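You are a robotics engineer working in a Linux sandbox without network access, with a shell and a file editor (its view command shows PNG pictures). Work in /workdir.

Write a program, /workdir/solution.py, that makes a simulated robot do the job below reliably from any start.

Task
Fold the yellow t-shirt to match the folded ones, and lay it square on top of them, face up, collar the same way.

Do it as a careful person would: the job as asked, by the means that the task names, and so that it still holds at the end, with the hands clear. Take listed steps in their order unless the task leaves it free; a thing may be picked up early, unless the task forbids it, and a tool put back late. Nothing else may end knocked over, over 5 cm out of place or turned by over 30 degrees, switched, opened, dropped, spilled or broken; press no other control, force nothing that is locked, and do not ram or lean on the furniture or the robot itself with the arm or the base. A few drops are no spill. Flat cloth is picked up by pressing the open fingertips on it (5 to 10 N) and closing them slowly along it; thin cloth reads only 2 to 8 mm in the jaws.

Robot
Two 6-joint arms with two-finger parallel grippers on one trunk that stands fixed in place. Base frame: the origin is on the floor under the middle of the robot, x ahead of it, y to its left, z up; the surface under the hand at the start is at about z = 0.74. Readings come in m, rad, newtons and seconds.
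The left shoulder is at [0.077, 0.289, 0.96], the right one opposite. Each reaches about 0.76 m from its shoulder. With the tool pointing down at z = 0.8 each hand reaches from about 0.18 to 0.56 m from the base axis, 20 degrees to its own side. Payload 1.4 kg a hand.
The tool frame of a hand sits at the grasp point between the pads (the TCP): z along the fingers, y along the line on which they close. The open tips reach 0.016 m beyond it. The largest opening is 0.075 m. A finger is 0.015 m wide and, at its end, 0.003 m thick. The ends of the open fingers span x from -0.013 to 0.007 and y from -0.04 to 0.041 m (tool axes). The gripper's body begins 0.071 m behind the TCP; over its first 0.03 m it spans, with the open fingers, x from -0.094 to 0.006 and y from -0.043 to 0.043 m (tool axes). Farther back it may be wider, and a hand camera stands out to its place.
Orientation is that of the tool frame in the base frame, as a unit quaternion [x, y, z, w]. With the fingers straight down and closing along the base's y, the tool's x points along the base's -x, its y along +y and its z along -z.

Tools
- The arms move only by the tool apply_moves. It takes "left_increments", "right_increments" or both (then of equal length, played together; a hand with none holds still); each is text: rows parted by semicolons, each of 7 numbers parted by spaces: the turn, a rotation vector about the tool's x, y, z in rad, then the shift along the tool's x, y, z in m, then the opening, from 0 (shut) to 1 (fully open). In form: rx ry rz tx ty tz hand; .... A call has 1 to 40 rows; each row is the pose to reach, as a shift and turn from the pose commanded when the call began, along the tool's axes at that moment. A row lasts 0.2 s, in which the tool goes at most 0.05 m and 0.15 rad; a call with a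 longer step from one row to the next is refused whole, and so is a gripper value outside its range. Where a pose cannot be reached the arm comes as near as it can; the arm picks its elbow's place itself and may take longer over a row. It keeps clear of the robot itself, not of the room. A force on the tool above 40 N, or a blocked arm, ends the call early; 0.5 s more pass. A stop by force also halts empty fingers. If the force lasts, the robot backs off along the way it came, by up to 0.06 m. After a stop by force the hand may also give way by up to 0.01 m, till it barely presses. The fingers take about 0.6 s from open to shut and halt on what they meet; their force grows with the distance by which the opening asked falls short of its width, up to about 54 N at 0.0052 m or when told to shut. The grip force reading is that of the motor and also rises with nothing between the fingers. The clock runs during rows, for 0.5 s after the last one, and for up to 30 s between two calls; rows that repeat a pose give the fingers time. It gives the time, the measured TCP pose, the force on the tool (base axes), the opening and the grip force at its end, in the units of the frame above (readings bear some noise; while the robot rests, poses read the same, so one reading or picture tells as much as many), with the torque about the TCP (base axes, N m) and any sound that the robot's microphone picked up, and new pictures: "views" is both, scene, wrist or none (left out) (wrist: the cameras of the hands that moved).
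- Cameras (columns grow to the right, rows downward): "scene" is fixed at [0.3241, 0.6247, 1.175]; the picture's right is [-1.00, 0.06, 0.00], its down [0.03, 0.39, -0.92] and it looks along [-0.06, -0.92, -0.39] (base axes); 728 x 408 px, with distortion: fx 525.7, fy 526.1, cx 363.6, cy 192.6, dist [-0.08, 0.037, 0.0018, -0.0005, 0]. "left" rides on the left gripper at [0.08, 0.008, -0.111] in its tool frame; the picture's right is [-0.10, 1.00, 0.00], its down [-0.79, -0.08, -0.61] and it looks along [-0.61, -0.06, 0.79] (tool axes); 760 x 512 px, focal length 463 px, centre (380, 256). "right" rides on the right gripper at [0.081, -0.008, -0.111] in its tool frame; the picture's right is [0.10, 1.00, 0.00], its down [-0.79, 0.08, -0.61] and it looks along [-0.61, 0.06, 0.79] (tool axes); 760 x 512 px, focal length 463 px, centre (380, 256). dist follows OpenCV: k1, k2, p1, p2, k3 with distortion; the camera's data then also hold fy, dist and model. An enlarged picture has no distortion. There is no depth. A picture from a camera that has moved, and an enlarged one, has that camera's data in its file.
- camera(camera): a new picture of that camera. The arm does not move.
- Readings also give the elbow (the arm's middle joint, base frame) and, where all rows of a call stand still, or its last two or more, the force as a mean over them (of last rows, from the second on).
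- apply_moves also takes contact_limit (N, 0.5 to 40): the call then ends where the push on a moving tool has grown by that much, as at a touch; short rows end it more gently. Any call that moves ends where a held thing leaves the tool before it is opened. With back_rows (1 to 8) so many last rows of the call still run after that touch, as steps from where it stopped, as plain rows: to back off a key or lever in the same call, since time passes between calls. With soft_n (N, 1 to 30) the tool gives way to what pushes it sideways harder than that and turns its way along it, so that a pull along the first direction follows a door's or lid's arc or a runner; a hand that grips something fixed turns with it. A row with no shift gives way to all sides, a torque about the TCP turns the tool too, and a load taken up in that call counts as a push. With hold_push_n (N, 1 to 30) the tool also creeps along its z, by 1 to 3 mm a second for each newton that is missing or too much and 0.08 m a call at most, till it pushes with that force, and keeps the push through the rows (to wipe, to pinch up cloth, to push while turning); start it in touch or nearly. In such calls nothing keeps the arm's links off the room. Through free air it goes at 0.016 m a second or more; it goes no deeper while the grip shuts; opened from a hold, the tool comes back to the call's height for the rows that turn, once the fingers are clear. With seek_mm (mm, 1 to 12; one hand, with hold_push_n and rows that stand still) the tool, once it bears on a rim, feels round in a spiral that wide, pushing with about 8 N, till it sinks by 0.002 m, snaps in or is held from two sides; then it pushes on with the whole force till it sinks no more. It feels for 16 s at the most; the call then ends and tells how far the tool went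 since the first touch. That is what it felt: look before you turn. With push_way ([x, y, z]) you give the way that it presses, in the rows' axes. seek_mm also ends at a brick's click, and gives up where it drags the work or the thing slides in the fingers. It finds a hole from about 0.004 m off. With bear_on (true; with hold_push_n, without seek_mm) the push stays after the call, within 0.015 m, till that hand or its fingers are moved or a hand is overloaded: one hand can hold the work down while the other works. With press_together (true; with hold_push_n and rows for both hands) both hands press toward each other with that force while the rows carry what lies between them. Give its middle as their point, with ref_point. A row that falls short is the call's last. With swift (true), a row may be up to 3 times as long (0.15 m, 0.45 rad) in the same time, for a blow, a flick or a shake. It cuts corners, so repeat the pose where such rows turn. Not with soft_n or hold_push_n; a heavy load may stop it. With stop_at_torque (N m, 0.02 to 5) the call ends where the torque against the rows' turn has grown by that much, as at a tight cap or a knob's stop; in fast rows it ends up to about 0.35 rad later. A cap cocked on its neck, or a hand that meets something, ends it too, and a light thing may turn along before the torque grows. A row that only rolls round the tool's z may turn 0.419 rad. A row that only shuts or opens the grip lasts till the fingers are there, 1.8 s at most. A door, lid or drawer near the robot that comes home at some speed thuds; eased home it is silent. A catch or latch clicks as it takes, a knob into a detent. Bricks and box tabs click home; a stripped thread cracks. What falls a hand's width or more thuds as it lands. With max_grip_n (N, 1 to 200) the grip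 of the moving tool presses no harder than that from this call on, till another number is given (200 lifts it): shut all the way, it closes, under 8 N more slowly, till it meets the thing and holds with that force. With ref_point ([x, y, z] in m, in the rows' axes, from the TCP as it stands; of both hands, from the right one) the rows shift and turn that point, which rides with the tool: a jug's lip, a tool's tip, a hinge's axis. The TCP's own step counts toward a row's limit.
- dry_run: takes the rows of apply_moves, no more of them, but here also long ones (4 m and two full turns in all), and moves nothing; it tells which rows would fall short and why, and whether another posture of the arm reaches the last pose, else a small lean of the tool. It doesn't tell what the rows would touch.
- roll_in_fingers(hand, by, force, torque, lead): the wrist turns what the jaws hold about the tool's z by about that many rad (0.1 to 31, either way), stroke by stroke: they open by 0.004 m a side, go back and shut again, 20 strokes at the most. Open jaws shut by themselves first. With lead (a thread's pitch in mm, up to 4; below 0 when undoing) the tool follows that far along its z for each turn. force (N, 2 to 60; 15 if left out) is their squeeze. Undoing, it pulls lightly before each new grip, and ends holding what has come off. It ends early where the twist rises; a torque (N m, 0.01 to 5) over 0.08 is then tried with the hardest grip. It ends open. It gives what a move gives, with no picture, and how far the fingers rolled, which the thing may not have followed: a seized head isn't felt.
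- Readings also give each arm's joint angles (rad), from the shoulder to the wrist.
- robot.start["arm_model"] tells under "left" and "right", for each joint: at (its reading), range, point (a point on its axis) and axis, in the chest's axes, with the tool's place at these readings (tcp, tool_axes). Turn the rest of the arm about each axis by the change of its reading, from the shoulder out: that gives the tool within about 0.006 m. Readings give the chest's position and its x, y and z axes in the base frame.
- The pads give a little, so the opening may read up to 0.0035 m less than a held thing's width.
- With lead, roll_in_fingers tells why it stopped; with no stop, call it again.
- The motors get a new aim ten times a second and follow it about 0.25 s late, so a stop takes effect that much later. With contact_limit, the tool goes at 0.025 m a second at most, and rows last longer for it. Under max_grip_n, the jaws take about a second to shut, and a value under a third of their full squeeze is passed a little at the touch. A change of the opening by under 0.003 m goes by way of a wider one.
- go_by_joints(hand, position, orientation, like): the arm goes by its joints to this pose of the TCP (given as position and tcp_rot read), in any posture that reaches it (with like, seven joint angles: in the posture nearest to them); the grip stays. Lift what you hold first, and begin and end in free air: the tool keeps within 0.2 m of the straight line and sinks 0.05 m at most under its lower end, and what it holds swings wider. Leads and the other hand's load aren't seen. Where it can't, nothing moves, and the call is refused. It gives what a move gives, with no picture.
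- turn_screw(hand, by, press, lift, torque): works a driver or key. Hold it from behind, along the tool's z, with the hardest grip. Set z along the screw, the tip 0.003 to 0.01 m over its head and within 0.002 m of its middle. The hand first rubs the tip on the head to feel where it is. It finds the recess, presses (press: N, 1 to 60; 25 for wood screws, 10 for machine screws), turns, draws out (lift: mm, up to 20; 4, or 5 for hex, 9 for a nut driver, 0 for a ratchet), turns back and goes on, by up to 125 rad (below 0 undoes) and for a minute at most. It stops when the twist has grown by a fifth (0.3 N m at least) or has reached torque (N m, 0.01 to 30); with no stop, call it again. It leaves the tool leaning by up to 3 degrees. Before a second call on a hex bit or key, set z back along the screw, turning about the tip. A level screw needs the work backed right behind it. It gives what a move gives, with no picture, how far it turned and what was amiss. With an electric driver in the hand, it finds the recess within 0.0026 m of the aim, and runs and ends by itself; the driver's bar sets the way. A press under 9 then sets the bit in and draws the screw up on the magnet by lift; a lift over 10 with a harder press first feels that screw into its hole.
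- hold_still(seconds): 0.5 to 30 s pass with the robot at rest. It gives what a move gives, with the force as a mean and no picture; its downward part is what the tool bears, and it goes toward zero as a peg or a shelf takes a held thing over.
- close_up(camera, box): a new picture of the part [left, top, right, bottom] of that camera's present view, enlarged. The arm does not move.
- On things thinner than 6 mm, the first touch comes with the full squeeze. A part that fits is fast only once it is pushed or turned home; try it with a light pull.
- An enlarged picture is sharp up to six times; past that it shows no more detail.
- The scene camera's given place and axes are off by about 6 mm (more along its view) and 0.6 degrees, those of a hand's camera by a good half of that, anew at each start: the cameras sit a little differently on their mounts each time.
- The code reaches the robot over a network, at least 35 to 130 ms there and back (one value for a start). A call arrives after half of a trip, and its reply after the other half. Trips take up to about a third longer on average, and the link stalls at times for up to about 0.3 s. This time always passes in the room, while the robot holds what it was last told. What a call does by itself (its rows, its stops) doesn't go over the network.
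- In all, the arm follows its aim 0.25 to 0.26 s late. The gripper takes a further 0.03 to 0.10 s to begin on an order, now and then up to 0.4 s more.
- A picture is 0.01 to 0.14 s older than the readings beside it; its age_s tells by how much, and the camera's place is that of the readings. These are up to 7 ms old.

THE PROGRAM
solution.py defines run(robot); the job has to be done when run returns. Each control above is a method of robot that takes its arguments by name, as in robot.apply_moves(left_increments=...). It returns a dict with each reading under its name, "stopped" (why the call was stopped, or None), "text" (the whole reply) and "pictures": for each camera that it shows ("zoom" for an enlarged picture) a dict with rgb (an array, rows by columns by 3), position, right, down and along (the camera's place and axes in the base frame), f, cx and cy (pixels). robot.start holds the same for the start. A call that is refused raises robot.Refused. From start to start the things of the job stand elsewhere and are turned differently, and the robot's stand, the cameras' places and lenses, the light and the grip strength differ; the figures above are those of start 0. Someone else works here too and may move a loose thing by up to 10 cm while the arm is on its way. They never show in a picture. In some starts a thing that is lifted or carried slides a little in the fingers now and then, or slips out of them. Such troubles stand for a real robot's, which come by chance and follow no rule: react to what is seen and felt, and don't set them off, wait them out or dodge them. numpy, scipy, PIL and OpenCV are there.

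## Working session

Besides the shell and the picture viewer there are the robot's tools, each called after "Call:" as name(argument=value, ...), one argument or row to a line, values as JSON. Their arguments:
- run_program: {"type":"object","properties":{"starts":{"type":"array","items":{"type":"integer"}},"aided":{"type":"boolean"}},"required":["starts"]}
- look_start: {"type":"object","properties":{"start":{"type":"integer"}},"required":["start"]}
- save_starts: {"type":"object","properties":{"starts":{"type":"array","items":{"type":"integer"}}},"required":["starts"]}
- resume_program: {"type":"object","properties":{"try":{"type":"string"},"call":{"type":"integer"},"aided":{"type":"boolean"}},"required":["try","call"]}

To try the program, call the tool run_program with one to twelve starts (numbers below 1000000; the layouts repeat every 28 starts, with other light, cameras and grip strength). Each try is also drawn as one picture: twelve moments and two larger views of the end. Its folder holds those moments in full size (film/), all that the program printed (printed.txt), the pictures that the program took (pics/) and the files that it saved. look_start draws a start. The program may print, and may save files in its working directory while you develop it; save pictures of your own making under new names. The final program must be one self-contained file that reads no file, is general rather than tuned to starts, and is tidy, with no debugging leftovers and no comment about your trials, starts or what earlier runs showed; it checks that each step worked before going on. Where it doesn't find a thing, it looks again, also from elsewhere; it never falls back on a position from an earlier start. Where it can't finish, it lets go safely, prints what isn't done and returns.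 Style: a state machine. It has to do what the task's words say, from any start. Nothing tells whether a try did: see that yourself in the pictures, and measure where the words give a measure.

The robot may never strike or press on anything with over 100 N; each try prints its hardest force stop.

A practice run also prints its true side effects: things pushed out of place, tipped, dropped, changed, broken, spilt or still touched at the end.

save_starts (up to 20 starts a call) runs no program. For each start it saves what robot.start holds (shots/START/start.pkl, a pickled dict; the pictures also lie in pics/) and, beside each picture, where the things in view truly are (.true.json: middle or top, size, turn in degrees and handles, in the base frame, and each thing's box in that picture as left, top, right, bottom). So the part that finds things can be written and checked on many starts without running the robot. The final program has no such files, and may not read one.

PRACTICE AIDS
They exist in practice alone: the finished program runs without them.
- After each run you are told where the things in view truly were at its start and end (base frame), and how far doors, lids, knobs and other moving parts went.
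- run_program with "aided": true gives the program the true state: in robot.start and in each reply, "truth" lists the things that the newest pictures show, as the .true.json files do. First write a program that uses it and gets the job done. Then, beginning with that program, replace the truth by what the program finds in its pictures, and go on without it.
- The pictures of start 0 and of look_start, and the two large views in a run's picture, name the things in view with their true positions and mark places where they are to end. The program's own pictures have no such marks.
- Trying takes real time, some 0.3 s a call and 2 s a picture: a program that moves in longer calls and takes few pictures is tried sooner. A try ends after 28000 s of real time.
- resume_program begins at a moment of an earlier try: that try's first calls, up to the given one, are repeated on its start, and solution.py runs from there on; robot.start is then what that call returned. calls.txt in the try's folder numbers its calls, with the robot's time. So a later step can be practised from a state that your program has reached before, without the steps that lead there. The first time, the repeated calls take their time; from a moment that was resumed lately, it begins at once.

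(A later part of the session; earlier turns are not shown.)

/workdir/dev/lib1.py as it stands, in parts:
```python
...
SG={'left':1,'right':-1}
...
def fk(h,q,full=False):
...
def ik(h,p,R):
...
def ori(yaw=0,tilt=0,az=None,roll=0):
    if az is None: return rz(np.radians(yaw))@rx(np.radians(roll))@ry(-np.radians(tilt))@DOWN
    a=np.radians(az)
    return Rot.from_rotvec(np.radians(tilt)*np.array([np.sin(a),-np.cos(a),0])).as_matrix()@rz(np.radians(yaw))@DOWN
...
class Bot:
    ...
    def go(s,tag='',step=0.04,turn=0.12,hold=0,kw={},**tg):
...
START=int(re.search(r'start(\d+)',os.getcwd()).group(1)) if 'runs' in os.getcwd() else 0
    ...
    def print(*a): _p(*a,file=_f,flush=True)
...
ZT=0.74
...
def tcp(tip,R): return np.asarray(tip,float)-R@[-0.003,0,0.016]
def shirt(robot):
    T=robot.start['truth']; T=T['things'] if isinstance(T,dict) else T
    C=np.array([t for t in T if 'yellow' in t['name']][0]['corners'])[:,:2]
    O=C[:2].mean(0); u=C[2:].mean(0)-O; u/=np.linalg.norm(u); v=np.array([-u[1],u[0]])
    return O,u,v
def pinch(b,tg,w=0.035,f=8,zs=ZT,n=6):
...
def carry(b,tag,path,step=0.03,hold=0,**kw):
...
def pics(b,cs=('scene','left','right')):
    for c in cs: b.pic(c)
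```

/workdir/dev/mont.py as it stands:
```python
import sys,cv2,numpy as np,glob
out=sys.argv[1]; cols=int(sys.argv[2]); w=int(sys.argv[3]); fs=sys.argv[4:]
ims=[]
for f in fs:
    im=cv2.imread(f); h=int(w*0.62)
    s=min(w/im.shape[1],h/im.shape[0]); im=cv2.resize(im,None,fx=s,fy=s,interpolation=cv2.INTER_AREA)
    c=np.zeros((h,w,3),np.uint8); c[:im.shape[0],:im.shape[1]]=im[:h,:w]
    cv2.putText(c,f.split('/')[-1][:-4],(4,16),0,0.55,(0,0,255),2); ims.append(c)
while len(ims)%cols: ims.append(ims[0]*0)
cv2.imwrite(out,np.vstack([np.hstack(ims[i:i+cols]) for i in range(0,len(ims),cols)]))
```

View /workdir/dev/m.png

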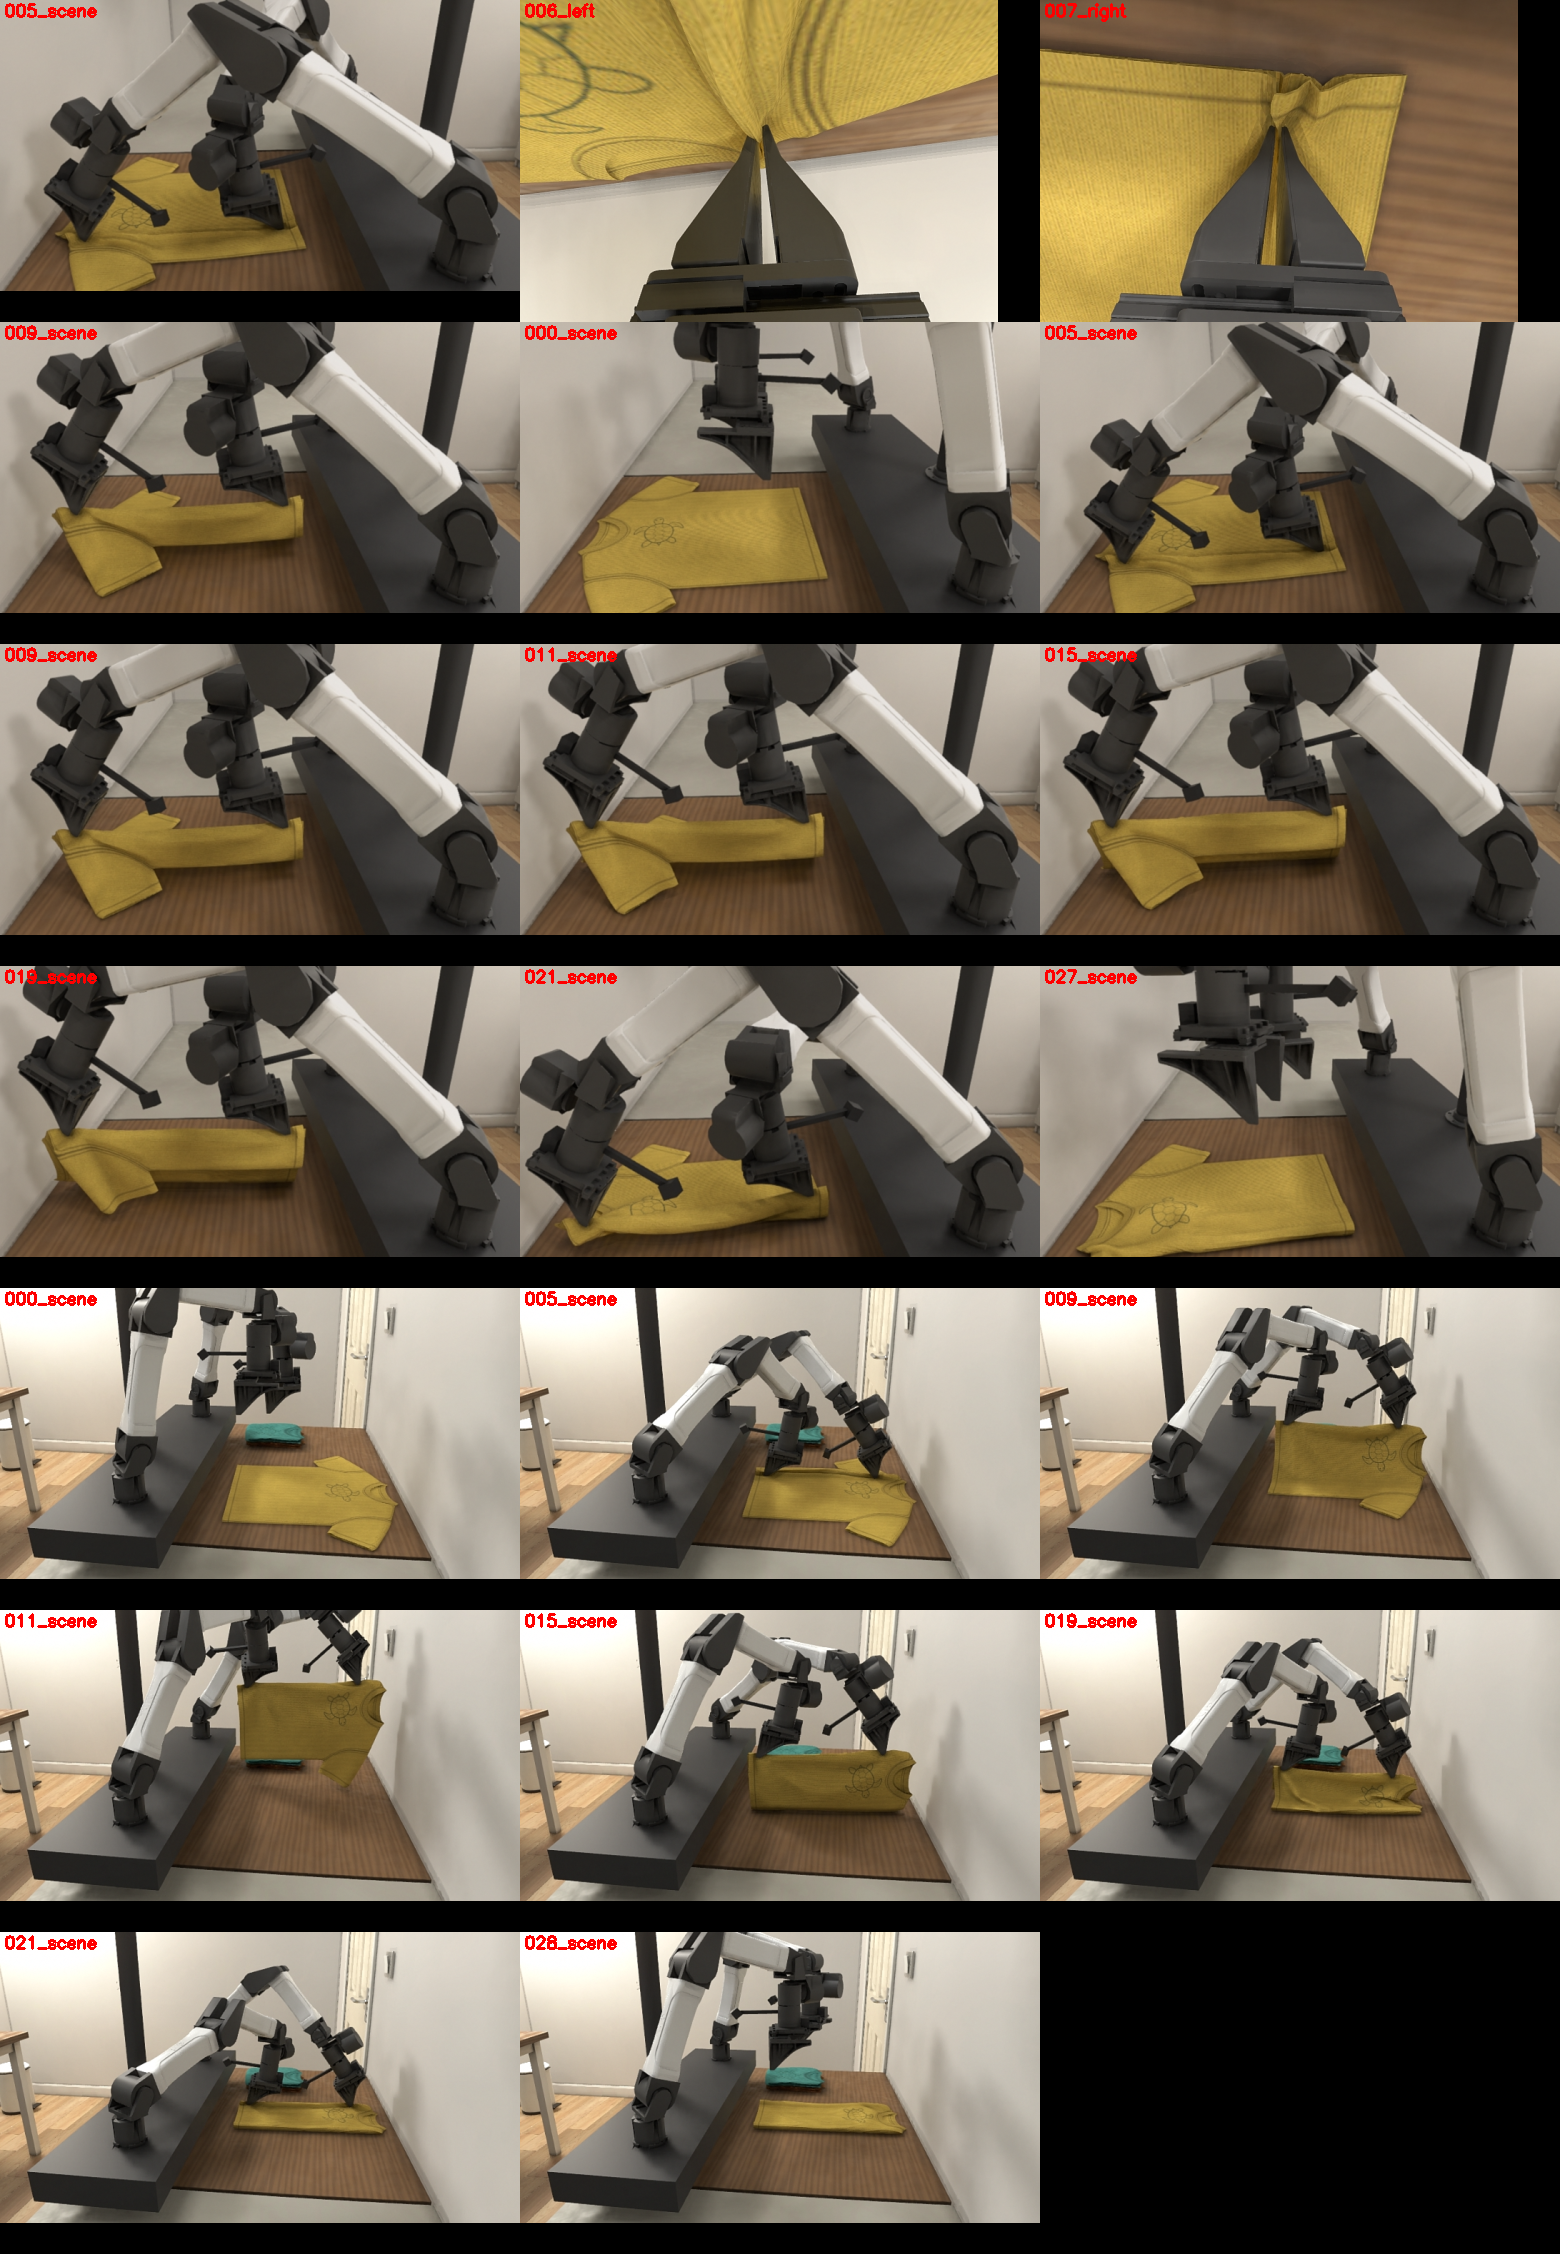

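```bash
cd /workdir; python3 dev/mont.py dev/m.png 3 520 $(for s in 0 28 56 84 112 140; do ls runs/006_start$s/pics/*right.png | tail -1; done); grep -h TEXT runs/006_start{28,56,84,112}/out.txt | cut -c1-200; python3 - <<'E'
import pickle,glob
for s in (28,56,84,112,140):
    p,r,L=pickle.load(open(sorted(glob.glob(f'runs/006_start{s}/p*.pkl'))[-1],'rb'))
    T=r['truth']; T=T['things'] if isinstance(T,dict) else T
    print(s,T[0])
E
```

```text
    TEXT right hand out of reach, approached as far as the arm can: row 8 (row 8: the arm would meet the other arm; short by 0.022 m and 0.035 rad)
    TEXT left hand out of reach, approached as far as the arm can: row 9 (row 9: the arm would meet the other arm; short by 0.004 m and 0.0 rad)
    TEXT the left forearm leant on something, up to 4 N
    TEXT right hand out of reach, approached as far as the arm can: row 6 (row 6: joint 4 at its end (1 is at the shoulder); short by 0.008 m and 0.0 rad)
    TEXT right hand out of reach, approached as far as the arm can: row 1 (row 1: joint 4 at its end (1 is at the shoulder); short by 0.009 m and 0.0 rad)
    TEXT left hand out of reach, approached as far as the arm can: row 8 (row 8: joint 4 at its end (1 is at the shoulder); short by 0.019 m and 0.035 rad)
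    TEXT right hand out of reach, approached as far as the arm can: row 8 (row 8: the arm would meet the other arm; short by 0.021 m and 0.035 rad)
    TEXT right hand out of reach, approached as far as the arm can: row 7 (row 7: the arm would meet the robot's body; short by 0.013 m and 0.035 rad)
28 {'name': 'yellow t-shirt', 'centre': [0.448, 0.055, 0.748], 'corners': [[0.214, 0.094, 0.751], [0.227, -0.034, 0.742], [0.651, -0.018, 0.744], [0.655, 0.106, 0.745]], 'top_z': 0.772}
56 {'name': 'yellow t-shirt', 'centre': [0.445, 0.097, 0.749], 'corners': [[0.218, 0.187, 0.747], [0.237, -0.033, 0.743], [0.629, 0.013, 0.741], [0.611, 0.21, 0.75]], 'top_z': 0.779}
84 {'name': 'yellow t-shirt', 'centre': [0.446, 0.08, 0.749], 'corners': [[0.215, 0.121, 0.751], [0.227, -0.016, 0.751], [0.668, 0.047, 0.748], [0.621, 0.177, 0.749]], 'top_z': 0.766}
112 {'name': 'yellow t-shirt', 'centre': [0.449, 0.095, 0.747], 'corners': [[0.22, 0.168, 0.752], [0.224, 0.002, 0.753], [0.644, 0.009, 0.747], [0.633, 0.185, 0.753]], 'top_z': 0.767}
140 {'name': 'yellow t-shirt', 'centre': [0.442, 0.075, 0.748], 'corners': [[0.204, 0.125, 0.744], [0.226, -0.016, 0.752], [0.648, 0.021, 0.752], [0.609, 0.154, 0.757]], 'top_z': 0.778}
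```

View /workdir/dev/m.png

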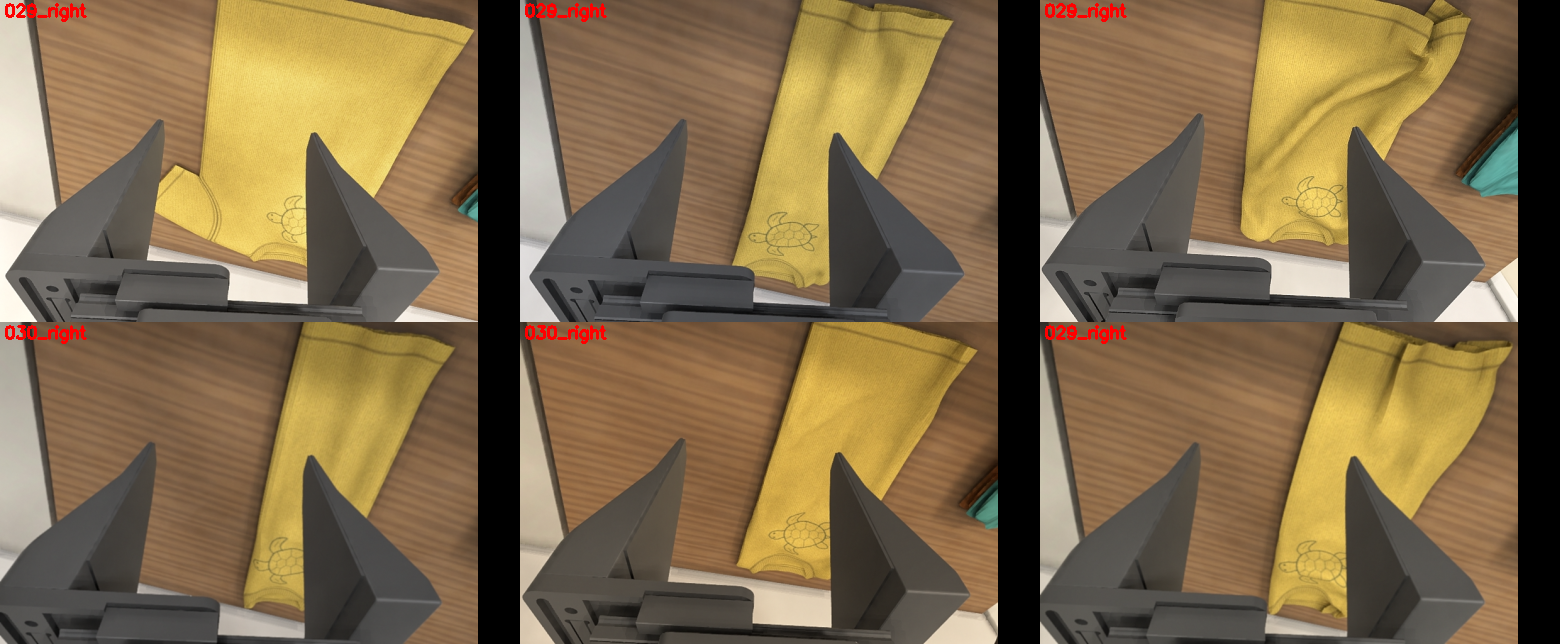

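```bash
cd /workdir; cat >> dev/lib1.py <<'E'
def balls(h,q):
    p,R,J,P=fk(h,q,True); B=[]; A=J[3:].T
    for t in (0.25,0.5,0.75): B.append((*(P[1]+(P[2]-P[1])*t),0.035))
    B.append((*P[2],0.05))
    k=P[2]+ (P[3]-P[2])*0.0
    n=np.cross(A[2],P[3]-P[2]); n=n/np.linalg.norm(n)
    for t in (0.2,0.4,0.6,0.8): B.append((*(P[2]+(P[3]-P[2])*t-n*0.045*(1-t)),0.035))
    B.append((*P[3],0.04)); B.append((*P[4],0.04)); B.append((*(P[4]+SG[h]*A[4]*0.045),0.04))
    for x,z,r in ((-0.044,-0.125,0.04),(-0.02,-0.085,0.04),(-0.068,-0.08,0.035),(-0.02,-0.04,0.03),(0,0,0.016),(0.04,-0.115,0.01),(0.085,-0.115,0.018)):
        B.append((*(p+R@[x,0,z]),r))
    return np.array(B)
def clear(ql,qr):
    a,b=balls('left',ql),balls('right',qr)
    D=np.linalg.norm(a[:,None,:3]-b[None,:,:3],axis=-1)-a[:,None,3]-b[None,:,3]
    return D.min(),np.unravel_index(D.argmin(),D.shape)
def plat(h,q):
    a=balls(h,q)[4:]; d=np.maximum(np.abs(a[:,:3]-[0.035,0,0.82])-[0.125,0.45,0.03],0)
    return (np.linalg.norm(d,axis=1)-a[:,3]).min()
E
python3 - <<'E'
exec(open('/workdir/dev/lib1.py').read())
for s in (0,28,56,112):
  L=pickle.load(open(f'/workdir/runs/006_start{s}/log.pkl','rb'))
  print(s)
  for a,b in zip(L[::2],L[1::2]):
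    c,i=clear(a[3],b[3]); print('  %6s %.3f %s plat %.3f'%(a[0],c,[int(x) for x in i],plat('right',b[3])),end=';')
  print()
E
grep -B1 TEXT runs/006_start{28,56,112}/out.txt | cut -c1-150 | sed 's/hand out of reach, approached as far as the arm can//'
```

```text
0
      up 0.096 [9, 10] plat 0.119;    over 0.049 [5, 8] plat 0.053;   pinch 0.051 [5, 8] plat 0.031;    lift 0.023 [5, 8] plat 0.075;    lift 0.029 [5, 8] plat 0.076;     lay 0.028 [5, 8] plat 0.073;    back 0.030 [5, 8] plat 0.077;    back 0.047 [5, 8] plat 0.066;    open 0.046 [5, 8] plat 0.065;    away 0.051 [5, 8] plat 0.065;    look 0.118 [11, 10] plat 0.157;
28
      up 0.093 [9, 10] plat 0.118;    over 0.050 [5, 8] plat 0.053;   pinch 0.051 [5, 8] plat 0.031;    lift 0.028 [5, 8] plat 0.072;    lift 0.051 [6, 10] plat 0.187;     lay 0.038 [7, 8] plat 0.078;    back 0.044 [5, 8] plat 0.065;    back 0.036 [6, 8] plat 0.039;    open 0.042 [6, 8] plat 0.037;    away 0.047 [6, 8] plat 0.038;    look 0.092 [10, 10] plat 0.133;
56
      up 0.095 [9, 10] plat 0.119;    over 0.040 [6, 8] plat 0.052;   pinch 0.040 [6, 8] plat 0.030;    lift 0.030 [6, 10] plat 0.099;    lift 0.066 [6, 10] plat 0.235;     lay 0.032 [7, 10] plat 0.120;    back 0.018 [5, 8] plat 0.071;    back 0.032 [6, 8] plat 0.069;    open 0.034 [6, 8] plat 0.066;    away 0.039 [6, 8] plat 0.065;    look 0.113 [9, 10] plat 0.160;
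112
      up 0.097 [9, 10] plat 0.119;    over 0.040 [6, 8] plat 0.053;   pinch 0.040 [6, 8] plat 0.031;    lift 0.029 [6, 10] plat 0.099;    lift 0.062 [6, 10] plat 0.234;     lay 0.034 [6, 8] plat 0.095;    back 0.028 [6, 8] plat 0.066;    back 0.041 [6, 8] plat 0.040;    open 0.041 [6, 8] plat 0.040;    away 0.041 [6, 8] plat 0.065;    look 0.107 [10, 10] plat 0.153;
runs/006_start28/out.txt-[lift] t=10.6 real=38.8 stop=None
runs/006_start28/out.txt:    TEXT right : row 8 (row 8: the arm would meet the other arm; short by 
--
runs/006_start56/out.txt-[lay] t=21.2 real=23.2 stop=None
runs/006_start56/out.txt:    TEXT left : row 9 (row 9: the arm would meet the other arm; short by 0
--
runs/006_start56/out.txt-[back] t=23.8 real=26.2 stop=None
runs/006_start56/out.txt:    TEXT the left forearm leant on something, up to 4 N
--
runs/006_start56/out.txt-[back] t=26.0 real=21.3 stop=None
runs/006_start56/out.txt:    TEXT right : row 6 (row 6: joint 4 at its end (1 is at the shoulder); 
--
runs/006_start56/out.txt-[away] t=28.8 real=0.8 stop=None
runs/006_start56/out.txt:    TEXT right : row 1 (row 1: joint 4 at its end (1 is at the shoulder); 
--
runs/006_start56/out.txt-[look] t=31.1 real=1.7 stop=None
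runs/006_start56/out.txt:    TEXT left : row 8 (row 8: joint 4 at its end (1 is at the shoulder); s
```

```bash
cd /workdir; cat > dev/e4.py <<'E'
def things(b):
    r=b.r.camera(camera='right'); T=r['truth']; T=T['things'] if isinstance(T,dict) else T
    print(T[0]); return T
def frame(T):
    C=np.array(T[0]['corners'])[:,:2]; c=C.mean(0)
    near=C[np.argsort(C[:,0])[:2]]; far=C[np.argsort(C[:,0])[2:]]
    O=near.mean(0); u=far.mean(0)-O; u/=np.linalg.norm(u); return O,u,np.array([-u[1],u[0]]),np.degrees(np.arctan2(u[1],u[0]))
def run(robot):
    b=Bot(robot); O,u,v=shirt(robot); th=np.degrees(np.arctan2(u[1],u[0]))
    k=START//28
    w,uF,H,vf=0.035,0.38,0.35,0.092
    pt={'left':O+uF*u+vf*v,'right':O+0.02*u+vf*v}
    R={'left':ori(th-10,33),'right':ori(th,-10)}
    b.go('up',left=((0.40,0.2,0.92),ori(-10,20),1),right=((0.28,0.0,0.92),ori(0,0),1))
    pinch(b,{h:(pt[h],R[h]) for h in pt},w=w,f=6,n=4)
    R['right']=ori(th,0,None,20); R['left']=ori(th,35,None,-10)
    def P(*a): return {h:[([*(pt[h]+d*v),ZT+z],R[h]) for d,z in a] for h in pt}
    d1=0.06; d2=d1-0.18; d3=d2+0.20
    carry(b,'lift',P((0,0.0),(0,0.08),(0.0,0.18),(d1,H),(d1,H),(d2,0.17),(d3-0.08,0.09),(d3-0.02,0.03),(d3,0.008)))
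    b.go('open',left=(None,None,w/0.075),right=(None,None,w/0.075))
    carry(b,'away',P((d3,0.008),(d3,0.06)))
    b.go('look',left=((0.33,0.22,0.95),ori(-20,0),1),right=((0.28,-0.05,0.95),ori(10,0),1))
    O,u,v,th=frame(things(b))
    pt={'left':O+0.22*u+0.065*v,'right':O+0.22*u-0.065*v}
    R={'left':ori(th-90,33),'right':ori(th+90,33)}
    b.go('up2',**{h:(tcp([*pt[h],0.88],R[h]),R[h],0.5) for h in pt})
    pinch(b,{h:(pt[h],R[h]) for h in pt},w=[0.035,0.05][k%2],f=7,n=4)
    def P(*a): return {h:[([*(pt[h]+d*u),ZT+z],R[h]) for d,z in a] for h in pt}
    carry(b,'lift2',P((0,0.0),(0,0.12),(0.06,0.245)),hold=1)
    pics(b,['scene'])
    carry(b,'lay2',P((0.06,0.245),(-0.12,0.04),(-0.155,0.012)))
    b.go('open',left=(None,None,0.5),right=(None,None,0.5))
    carry(b,'away',P((-0.155,0.012),(-0.155,0.07)))
    b.go('look',left=((0.30,0.25,0.95),ori(-30,0),1),right=((0.26,-0.1,0.95),ori(25,0),1))
    T=things(b); O,u,v,th=frame(T); pics(b,['scene'])
    b.go('park',right=((0.26,-0.25,0.95),ori(25,0),1))
    S=[t for t in T if 'teal' in t['name']][0]; sa=S['yaw']+90; su=np.array([np.cos(np.radians(sa)),np.sin(np.radians(sa))]); sc=np.array(S['centre'][:2])
    du,w,yaw=[(0.025,0.035,-90),(0.015,0.06,-90),(0.02,0.035,0),(0.04,0.075,-90),(0.02,0.075,0),(0.012,0.04,-90),(0.06,0.05,0),(0.2,0.04,-90)][k]
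    Rg=ori(th+yaw); p=O+du*u
    b.go('up3',left=(tcp([*p,0.88],Rg),Rg,0.5))
    pinch(b,{'left':(p,Rg)},w=w,f=8,n=4)
    pics(b,['left'])
    Rs=ori(sa+yaw); zs=0.782
    sg=1 if du<0.1 else -1
    e=sc+su*(-0.1145+du)
    carry(b,'lift3',{'left':[([*p,ZT],Rg),([*(p+sg*0.03*u),ZT+0.1],Rg),([*(p+sg*0.12*u),zs+0.25],Rg)]},hold=1)
    pics(b,['scene','right'])
    carry(b,'carry3',{'left':[([*(p+sg*0.12*u),zs+0.25],Rg),([*(e+sg*0.24*su),zs+0.25],Rs),([*(e+sg*0.24*su),zs+0.25],Rs),([*(e+sg*0.03*su),zs+0.04],Rs),([*e,zs+0.015],Rs)]})
    b.go('open',left=(None,None,0.5))
    carry(b,'away',{'left':[([*e,zs+0.015],Rs),([*e,zs+0.08],Rs)]})
    b.go('look',left=((0.25,0.37,0.98),ori(0,0),1),right=((0.28,0.05,0.95),ori(60,0),1))
    pics(b); things(b)
E
cat dev/lib1.py dev/e4.py > solution.py; cat > dev/fake.py <<'E'
import sys,pickle,json,os
sys.argv=sys.argv+['0']
src=open('/workdir/solution.py').read(); os.makedirs('/tmp/f',exist_ok=True); os.chdir('/tmp/f'); exec(src)
class F:
    def __init__(s,n):
        s.start=pickle.load(open(f'/workdir/shots/{n}/start.pkl','rb')); s.start['truth']=json.load(open(f'/workdir/shots/{n}/pics/000_left.true.json'))
    def camera(s,camera): 
        return s.start
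def play(s,paths,tag='',**kw):
    n=max(len(v) for v in paths.values()); m=[]
    for i in range(n):
        for h,v in paths.items(): p,R,g=v[min(i,len(v)-1)]; s.cmd[h]=(p,R); s.grip[h]=g
        (ql,a),(qr,c)=ik('left',*s.cmd['left']),ik('right',*s.cmd['right'])
        m.append((a,c,clear(ql,qr)[0],plat('left',ql),plat('right',qr)))
    print(tag,n,np.min(m,0).round(3),np.argmin(m,0))
Bot.play=play
_fr=iter([(np.array([0.222,0.06]),np.array([1.,0]),np.array([0,1.]),0),(np.array([0.29,0.06]),np.array([1.,0]),np.array([0,1.]),0)])
frame=lambda T: next(_fr)
things=lambda b: b.r.start['truth']['things']
run(F(int(sys.argv[1])))
E
python3 dev/fake.py 0
```

```text
up 4 [0.403 0.305 0.087 0.175 0.123] [0 0 1 3 3]
over 10 [0.525 0.35  0.045 0.178 0.038] [6 0 6 0 8]
pinch 10 [ 0.586  0.61   0.058  0.246 -0.002] [0 0 0 3 9]
lift 35 [0.111 0.118 0.059 0.254 0.003] [26 14 12  0 34]
open 1 [1.054 1.014 0.105 0.268 0.003] [0 0 0 0 0]
away 2 [0.999 0.973 0.1   0.268 0.029] [1 1 1 0 0]
look 8 [0.316 0.266 0.086 0.181 0.061] [7 7 1 7 0]
up2 13 [0.363 0.323 0.056 0.187 0.147] [ 0  0 12  0  0]
over 5 [0.791 0.858 0.056 0.242 0.242] [0 0 2 3 3]
pinch 10 [0.819 1.05  0.056 0.226 0.224] [0 0 1 3 5]
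lift2 11 [0.14  0.111 0.056 0.234 0.233] [9 8 6 0 0]
lay2 12 [0.205 0.137 0.056 0.087 0.087] [ 0  0  5 11 11]
open 1 [0.533 0.792 0.056 0.087 0.087] [0 0 0 0 0]
away 2 [0.563 0.815 0.056 0.089 0.089] [0 0 0 0 0]
look 11 [0.337 0.317 0.064 0.102 0.097] [10 10  0  0  1]
park 4 [0.337 0.332 0.232 0.156 0.125] [0 0 0 0 0]
up3 9 [0.359 0.336 0.132 0.146 0.125] [0 0 8 8 0]
over 5 [0.594 0.336 0.133 0.115 0.125] [0 0 0 3 0]
pinch 10 [0.909 0.336 0.157 0.109 0.125] [0 0 0 5 0]
lift3 13 [0.11  0.336 0.14  0.123 0.125] [7 0 5 0 0]
carry3 25 [0.105 0.336 0.192 0.041 0.125] [14  0  0 24  0]
open 1 [0.336 0.336 0.492 0.041 0.125] [0 0 0 0 0]
away 3 [0.336 0.336 0.481 0.045 0.125] [0 0 2 0 0]
look 13 [0.214 0.02  0.166 0.064 0.127] [12 12 12  0  0]
```

```bash
cd /workdir; sed -i "s/R\['right'\]=ori(th,0,None,20)/R['right']=ori(th,-12,None,12)/; s/(0.28,0.05,0.95),ori(60,0)/(0.28,0.03,0.93),ori(60,0)/; s/'right':ori(th,-10)/'right':ori(th,-14)/" dev/e4.py; cat dev/lib1.py dev/e4.py > solution.py; python3 dev/fake.py 0 | sed -n '3,6p;$p'
```

```text
pinch 10 [0.586 0.54  0.05  0.246 0.008] [0 0 0 3 9]
lift 35 [0.111 0.111 0.046 0.254 0.018] [26 19 10  0  0]
open 1 [1.054 0.524 0.08  0.268 0.026] [0 0 0 0 0]
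away 2 [0.999 0.464 0.073 0.268 0.051] [1 1 1 0 0]
look 13 [0.214 0.178 0.186 0.064 0.125] [12 12 12  0  0]
```

Call:
run_program(
  starts=[0,28,56,84,112,140,168,196],
  aided=true,
)

```text
start 0: the program ran to its end; ended at 70 s after 35 calls; force stops 0; side effects: none; picture: runs/007_start0/film.png
truly, at the start (base frame, m): yellow t-shirt middle [0.452, -0.015, 0.742]; folded teal t-shirt middle [0.319, 0.391, 0.771], turned -85.0 degrees; folded orange t-shirt middle [0.331, 0.399, 0.75], turned -88.0 degrees
truly, at the end (base frame, m): yellow t-shirt middle [0.325, 0.392, 0.795]; folded teal t-shirt middle [0.319, 0.391, 0.771], turned -85.0 degrees; folded orange t-shirt middle [0.331, 0.399, 0.75], turned -88.0 degrees

start 28: the program ran to its end; ended at 73 s after 35 calls; force stops 0; side effects: none; picture: runs/007_start28/film.png
truly, at the start (base frame, m): yellow t-shirt middle [0.452, -0.015, 0.742]; folded teal t-shirt middle [0.319, 0.391, 0.771], turned -85.0 degrees; folded orange t-shirt middle [0.331, 0.399, 0.75], turned -88.0 degrees
truly, at the end (base frame, m): yellow t-shirt middle [0.279, 0.387, 0.8]; folded teal t-shirt middle [0.319, 0.391, 0.771], turned -85.0 degrees; folded orange t-shirt middle [0.331, 0.399, 0.75], turned -88.0 degrees

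start 56: the program ran to its end; ended at 63 s after 35 calls; force stops 0; side effects: none; picture: runs/007_start56/film.png
truly, at the start (base frame, m): yellow t-shirt middle [0.452, -0.015, 0.742]; folded teal t-shirt middle [0.319, 0.391, 0.771], turned -85.0 degrees; folded orange t-shirt middle [0.331, 0.399, 0.75], turned -88.0 degrees
truly, at the end (base frame, m): yellow t-shirt middle [0.331, 0.387, 0.801]; folded teal t-shirt middle [0.319, 0.391, 0.771], turned -85.0 degrees; folded orange t-shirt middle [0.331, 0.399, 0.75], turned -88.0 degrees

start 84: the program ran to its end; ended at 70 s after 35 calls; force stops 0; side effects: none; picture: runs/007_start84/film.png
truly, at the start (base frame, m): yellow t-shirt middle [0.452, -0.015, 0.742]; folded teal t-shirt middle [0.319, 0.391, 0.771], turned -85.0 degrees; folded orange t-shirt middle [0.331, 0.399, 0.75], turned -88.0 degrees
truly, at the end (base frame, m): yellow t-shirt middle [0.276, 0.39, 0.801]; folded teal t-shirt middle [0.319, 0.391, 0.771], turned -85.0 degrees; folded orange t-shirt middle [0.331, 0.399, 0.75], turned -88.0 degrees

start 112: the program ran to its end; ended at 70 s after 35 calls; force stops 0; side effects: none; picture: runs/007_start112/film.png
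truly, at the start (base frame, m): yellow t-shirt middle [0.452, -0.015, 0.742]; folded teal t-shirt middle [0.319, 0.391, 0.771], turned -85.0 degrees; folded orange t-shirt middle [0.331, 0.399, 0.75], turned -88.0 degrees
truly, at the end (base frame, m): yellow t-shirt middle [0.3, 0.387, 0.804]; folded teal t-shirt middle [0.319, 0.391, 0.771], turned -85.0 degrees; folded orange t-shirt middle [0.331, 0.399, 0.75], turned -88.0 degrees

start 140: the program ran to its end; ended at 69 s after 35 calls; force stops 0; side effects: none; picture: runs/007_start140/film.png
truly, at the start (base frame, m): yellow t-shirt middle [0.452, -0.015, 0.742]; folded teal t-shirt middle [0.318, 0.391, 0.771], turned -85.0 degrees; folded orange t-shirt middle [0.331, 0.399, 0.75], turned -88.0 degrees
truly, at the end (base frame, m): yellow t-shirt middle [0.288, 0.394, 0.798]; folded teal t-shirt middle [0.318, 0.391, 0.771], turned -85.0 degrees; folded orange t-shirt middle [0.331, 0.399, 0.75], turned -88.0 degrees

start 168: the program ran to its end; ended at 74 s after 35 calls; force stops 0; side effects: none; picture: runs/007_start168/film.png
truly, at the start (base frame, m): yellow t-shirt middle [0.452, -0.015, 0.742]; folded teal t-shirt middle [0.319, 0.391, 0.771], turned -85.0 degrees; folded orange t-shirt middle [0.331, 0.399, 0.75], turned -88.0 degrees
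truly, at the end (base frame, m): yellow t-shirt middle [0.325, 0.377, 0.806]; folded teal t-shirt middle [0.319, 0.391, 0.771], turned -85.0 degrees; folded orange t-shirt middle [0.331, 0.399, 0.75], turned -88.0 degrees

start 196: the program ran to its end; ended at 65 s after 35 calls; force stops 0; side effects: none; picture: runs/007_start196/film.png
truly, at the start (base frame, m): yellow t-shirt middle [0.452, -0.015, 0.742]; folded teal t-shirt middle [0.318, 0.391, 0.771], turned -85.0 degrees; folded orange t-shirt middle [0.331, 0.399, 0.75], turned -88.0 degrees
truly, at the end (base frame, m): yellow t-shirt middle [0.381, 0.083, 0.754]; folded teal t-shirt middle [0.318, 0.391, 0.771], turned -85.0 degrees; folded orange t-shirt middle [0.331, 0.399, 0.75], turned -88.0 degrees
```

```bash
cd /workdir; for s in 0 28 56 84 112 140 168 196; do echo == $s; grep -B1 -E 'TEXT' runs/007_start$s/out.txt | grep -v '^--' | sed 's/hand out of reach, approached as far as the arm can//' | cut -c1-130; grep name runs/007_start$s/out.txt | cut -c27-200; done; ls -l --time-style=full-iso runs/007*/solution.py runs/007*/printed.txt | cut -c40-; python3 dev/mont.py dev/m.png 4 440 $(for s in 0 28 56 84 112 140 168 196; do ls runs/007_start$s/pics/*right.png | sed -n '2,4p'; ls runs/007_start$s/pics/*left.png | tail -1; done)
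```

```text
== 0
 'centre': [0.446, 0.083, 0.747], 'corners': [[0.215, 0.151, 0.752], [0.222, -0.013, 0.742], [0.647, 0.013, 0.748], [0.63, 0.171, 0.753]], 'top_z': 0.766}
 'centre': [0.378, 0.084, 0.756], 'corners': [[0.283, 0.162, 0.751], [0.298, -0.011, 0.757], [0.483, -0.007, 0.763], [0.445, 0.205, 0.764]], 'top_z': 0.781}
 'centre': [0.325, 0.392, 0.795], 'corners': [[0.216, 0.314, 0.796], [0.434, 0.307, 0.783], [0.389, 0.529, 0.761], [0.289, 0.486, 0.795]], 'top_z': 0.834}
== 28
 'centre': [0.445, 0.081, 0.748], 'corners': [[0.214, 0.152, 0.749], [0.22, -0.015, 0.747], [0.66, 0.027, 0.744], [0.628, 0.169, 0.748]], 'top_z': 0.768}
 'centre': [0.368, 0.074, 0.756], 'corners': [[0.274, 0.153, 0.745], [0.294, -0.018, 0.756], [0.475, -0.01, 0.758], [0.463, 0.177, 0.75]], 'top_z': 0.782}
 'centre': [0.279, 0.387, 0.8], 'corners': [[0.191, 0.305, 0.784], [0.366, 0.288, 0.798], [0.394, 0.459, 0.797], [0.188, 0.459, 0.796]], 'top_z': 0.826}
== 56
 'centre': [0.449, 0.081, 0.748], 'corners': [[0.218, 0.145, 0.746], [0.235, -0.026, 0.742], [0.646, 0.002, 0.751], [0.63, 0.169, 0.756]], 'top_z': 0.768}
 'centre': [0.388, 0.061, 0.754], 'corners': [[0.287, 0.155, 0.749], [0.302, -0.016, 0.753], [0.459, -0.101, 0.752], [0.462, 0.181, 0.761]], 'top_z': 0.778}
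 'centre': [0.331, 0.387, 0.801], 'corners': [[0.201, 0.399, 0.791], [0.249, 0.328, 0.802], [0.454, 0.352, 0.774], [0.38, 0.501, 0.799]], 'top_z': 0.841}
== 84
 'centre': [0.446, 0.082, 0.748], 'corners': [[0.214, 0.149, 0.753], [0.225, -0.017, 0.751], [0.648, 0.016, 0.746], [0.63, 0.171, 0.75]], 'top_z': 0.767}
 'centre': [0.374, 0.079, 0.756], 'corners': [[0.279, 0.153, 0.752], [0.289, -0.007, 0.748], [0.475, -0.008, 0.771], [0.474, 0.171, 0.753]], 'top_z': 0.783}
 'centre': [0.276, 0.39, 0.801], 'corners': [[0.199, 0.313, 0.789], [0.355, 0.295, 0.79], [0.389, 0.45, 0.794], [0.191, 0.453, 0.779]], 'top_z': 0.84}
== 112
 'centre': [0.444, 0.078, 0.747], 'corners': [[0.213, 0.148, 0.752], [0.22, -0.025, 0.745], [0.654, 0.027, 0.742], [0.628, 0.169, 0.759]], 'top_z': 0.766}
 'centre': [0.38, 0.075, 0.754], 'corners': [[0.273, 0.148, 0.754], [0.303, -0.026, 0.744], [0.505, 0.031, 0.765], [0.447, 0.189, 0.751]], 'top_z': 0.782}
 'centre': [0.3, 0.387, 0.804], 'corners': [[0.226, 0.333, 0.785], [0.381, 0.301, 0.792], [0.411, 0.447, 0.791], [0.217, 0.456, 0.789]], 'top_z': 0.839}
== 140
 'centre': [0.448, 0.082, 0.747], 'corners': [[0.215, 0.145, 0.754], [0.226, -0.02, 0.743], [0.648, 0.008, 0.749], [0.63, 0.178, 0.75]], 'top_z': 0.768}
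 'centre': [0.374, 0.077, 0.755], 'corners': [[0.282, 0.154, 0.746], [0.296, -0.021, 0.758], [0.479, -0.007, 0.761], [0.471, 0.168, 0.742]], 'top_z': 0.781}
 'centre': [0.288, 0.394, 0.798], 'corners': [[0.182, 0.456, 0.794], [0.198, 0.314, 0.792], [0.382, 0.298, 0.793], [0.359, 0.495, 0.785]], 'top_z': 0.828}
== 168
 'centre': [0.446, 0.082, 0.747], 'corners': [[0.216, 0.151, 0.752], [0.221, -0.015, 0.745], [0.66, 0.026, 0.746], [0.631, 0.17, 0.749]], 'top_z': 0.767}
 'centre': [0.385, 0.059, 0.754], 'corners': [[0.277, 0.149, 0.75], [0.386, -0.076, 0.754], [0.452, -0.102, 0.759], [0.464, 0.183, 0.747]], 'top_z': 0.779}
 'centre': [0.325, 0.377, 0.806], 'corners': [[0.234, 0.367, 0.799], [0.358, 0.293, 0.804], [0.45, 0.399, 0.786], [0.361, 0.474, 0.81]], 'top_z': 0.859}
== 196
[carry3] t=61.0 real=3.6 stop=None
    TEXT left : row 14 (row 14: joint 4 at its end (1 is at the shoulder); short by 0.003 m and 0.052 rad)
[away] t=62.8 real=0.9 stop=None
    TEXT left : row 1 (row 1: joint 4 at its end (1 is at the shoulder); short by 0.021 m and 0.0 rad)
[look] t=64.1 real=2.5 stop=None
    TEXT left : row 1 (row 1: joint 4 at its end (1 is at the shoulder); short by 0.014 m and 0.105 rad)
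 'centre': [0.444, 0.082, 0.747], 'corners': [[0.214, 0.155, 0.747], [0.227, -0.017, 0.752], [0.64, 0.009, 0.751], [0.627, 0.175, 0.749]], 'top_z': 0.765}
 'centre': [0.374, 0.082, 0.755], 'corners': [[0.278, 0.156, 0.754], [0.297, -0.016, 0.752], [0.48, -0.01, 0.752], [0.469, 0.194, 0.747]], 'top_z': 0.779}
 'centre': [0.381, 0.083, 0.754], 'corners': [[0.281, 0.155, 0.755], [0.305, -0.017, 0.754], [0.49, -0.006, 0.752], [0.475, 0.195, 0.745]], 'top_z': 0.778}
21 18:36:45.576124333 +0000 runs/007_start0/printed.txt
21 18:36:44.296152642 +0000 runs/007_start0/solution.py
21 18:36:48.793150539 +0000 runs/007_start112/printed.txt
21 18:36:47.421324359 +0000 runs/007_start112/solution.py
21 18:36:23.775160645 +0000 runs/007_start140/printed.txt
21 18:36:22.426435212 +0000 runs/007_start140/solution.py
21 18:36:46.228004486 +0000 runs/007_start168/printed.txt
21 18:36:44.872117188 +0000 runs/007_start168/solution.py
21 18:36:25.171890116 +0000 runs/007_start196/printed.txt
21 18:36:23.866158307 +0000 runs/007_start196/solution.py
21 18:36:48.546813254 +0000 runs/007_start28/printed.txt
21 18:36:47.205191349 +0000 runs/007_start28/solution.py
21 18:36:22.913497311 +0000 runs/007_start56/printed.txt
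21 18:36:21.571410441 +0000 runs/007_start56/solution.py
21 18:36:21.619417196 +0000 runs/007_start84/printed.txt
21 18:36:20.257938528 +0000 runs/007_start84/solution.py
```

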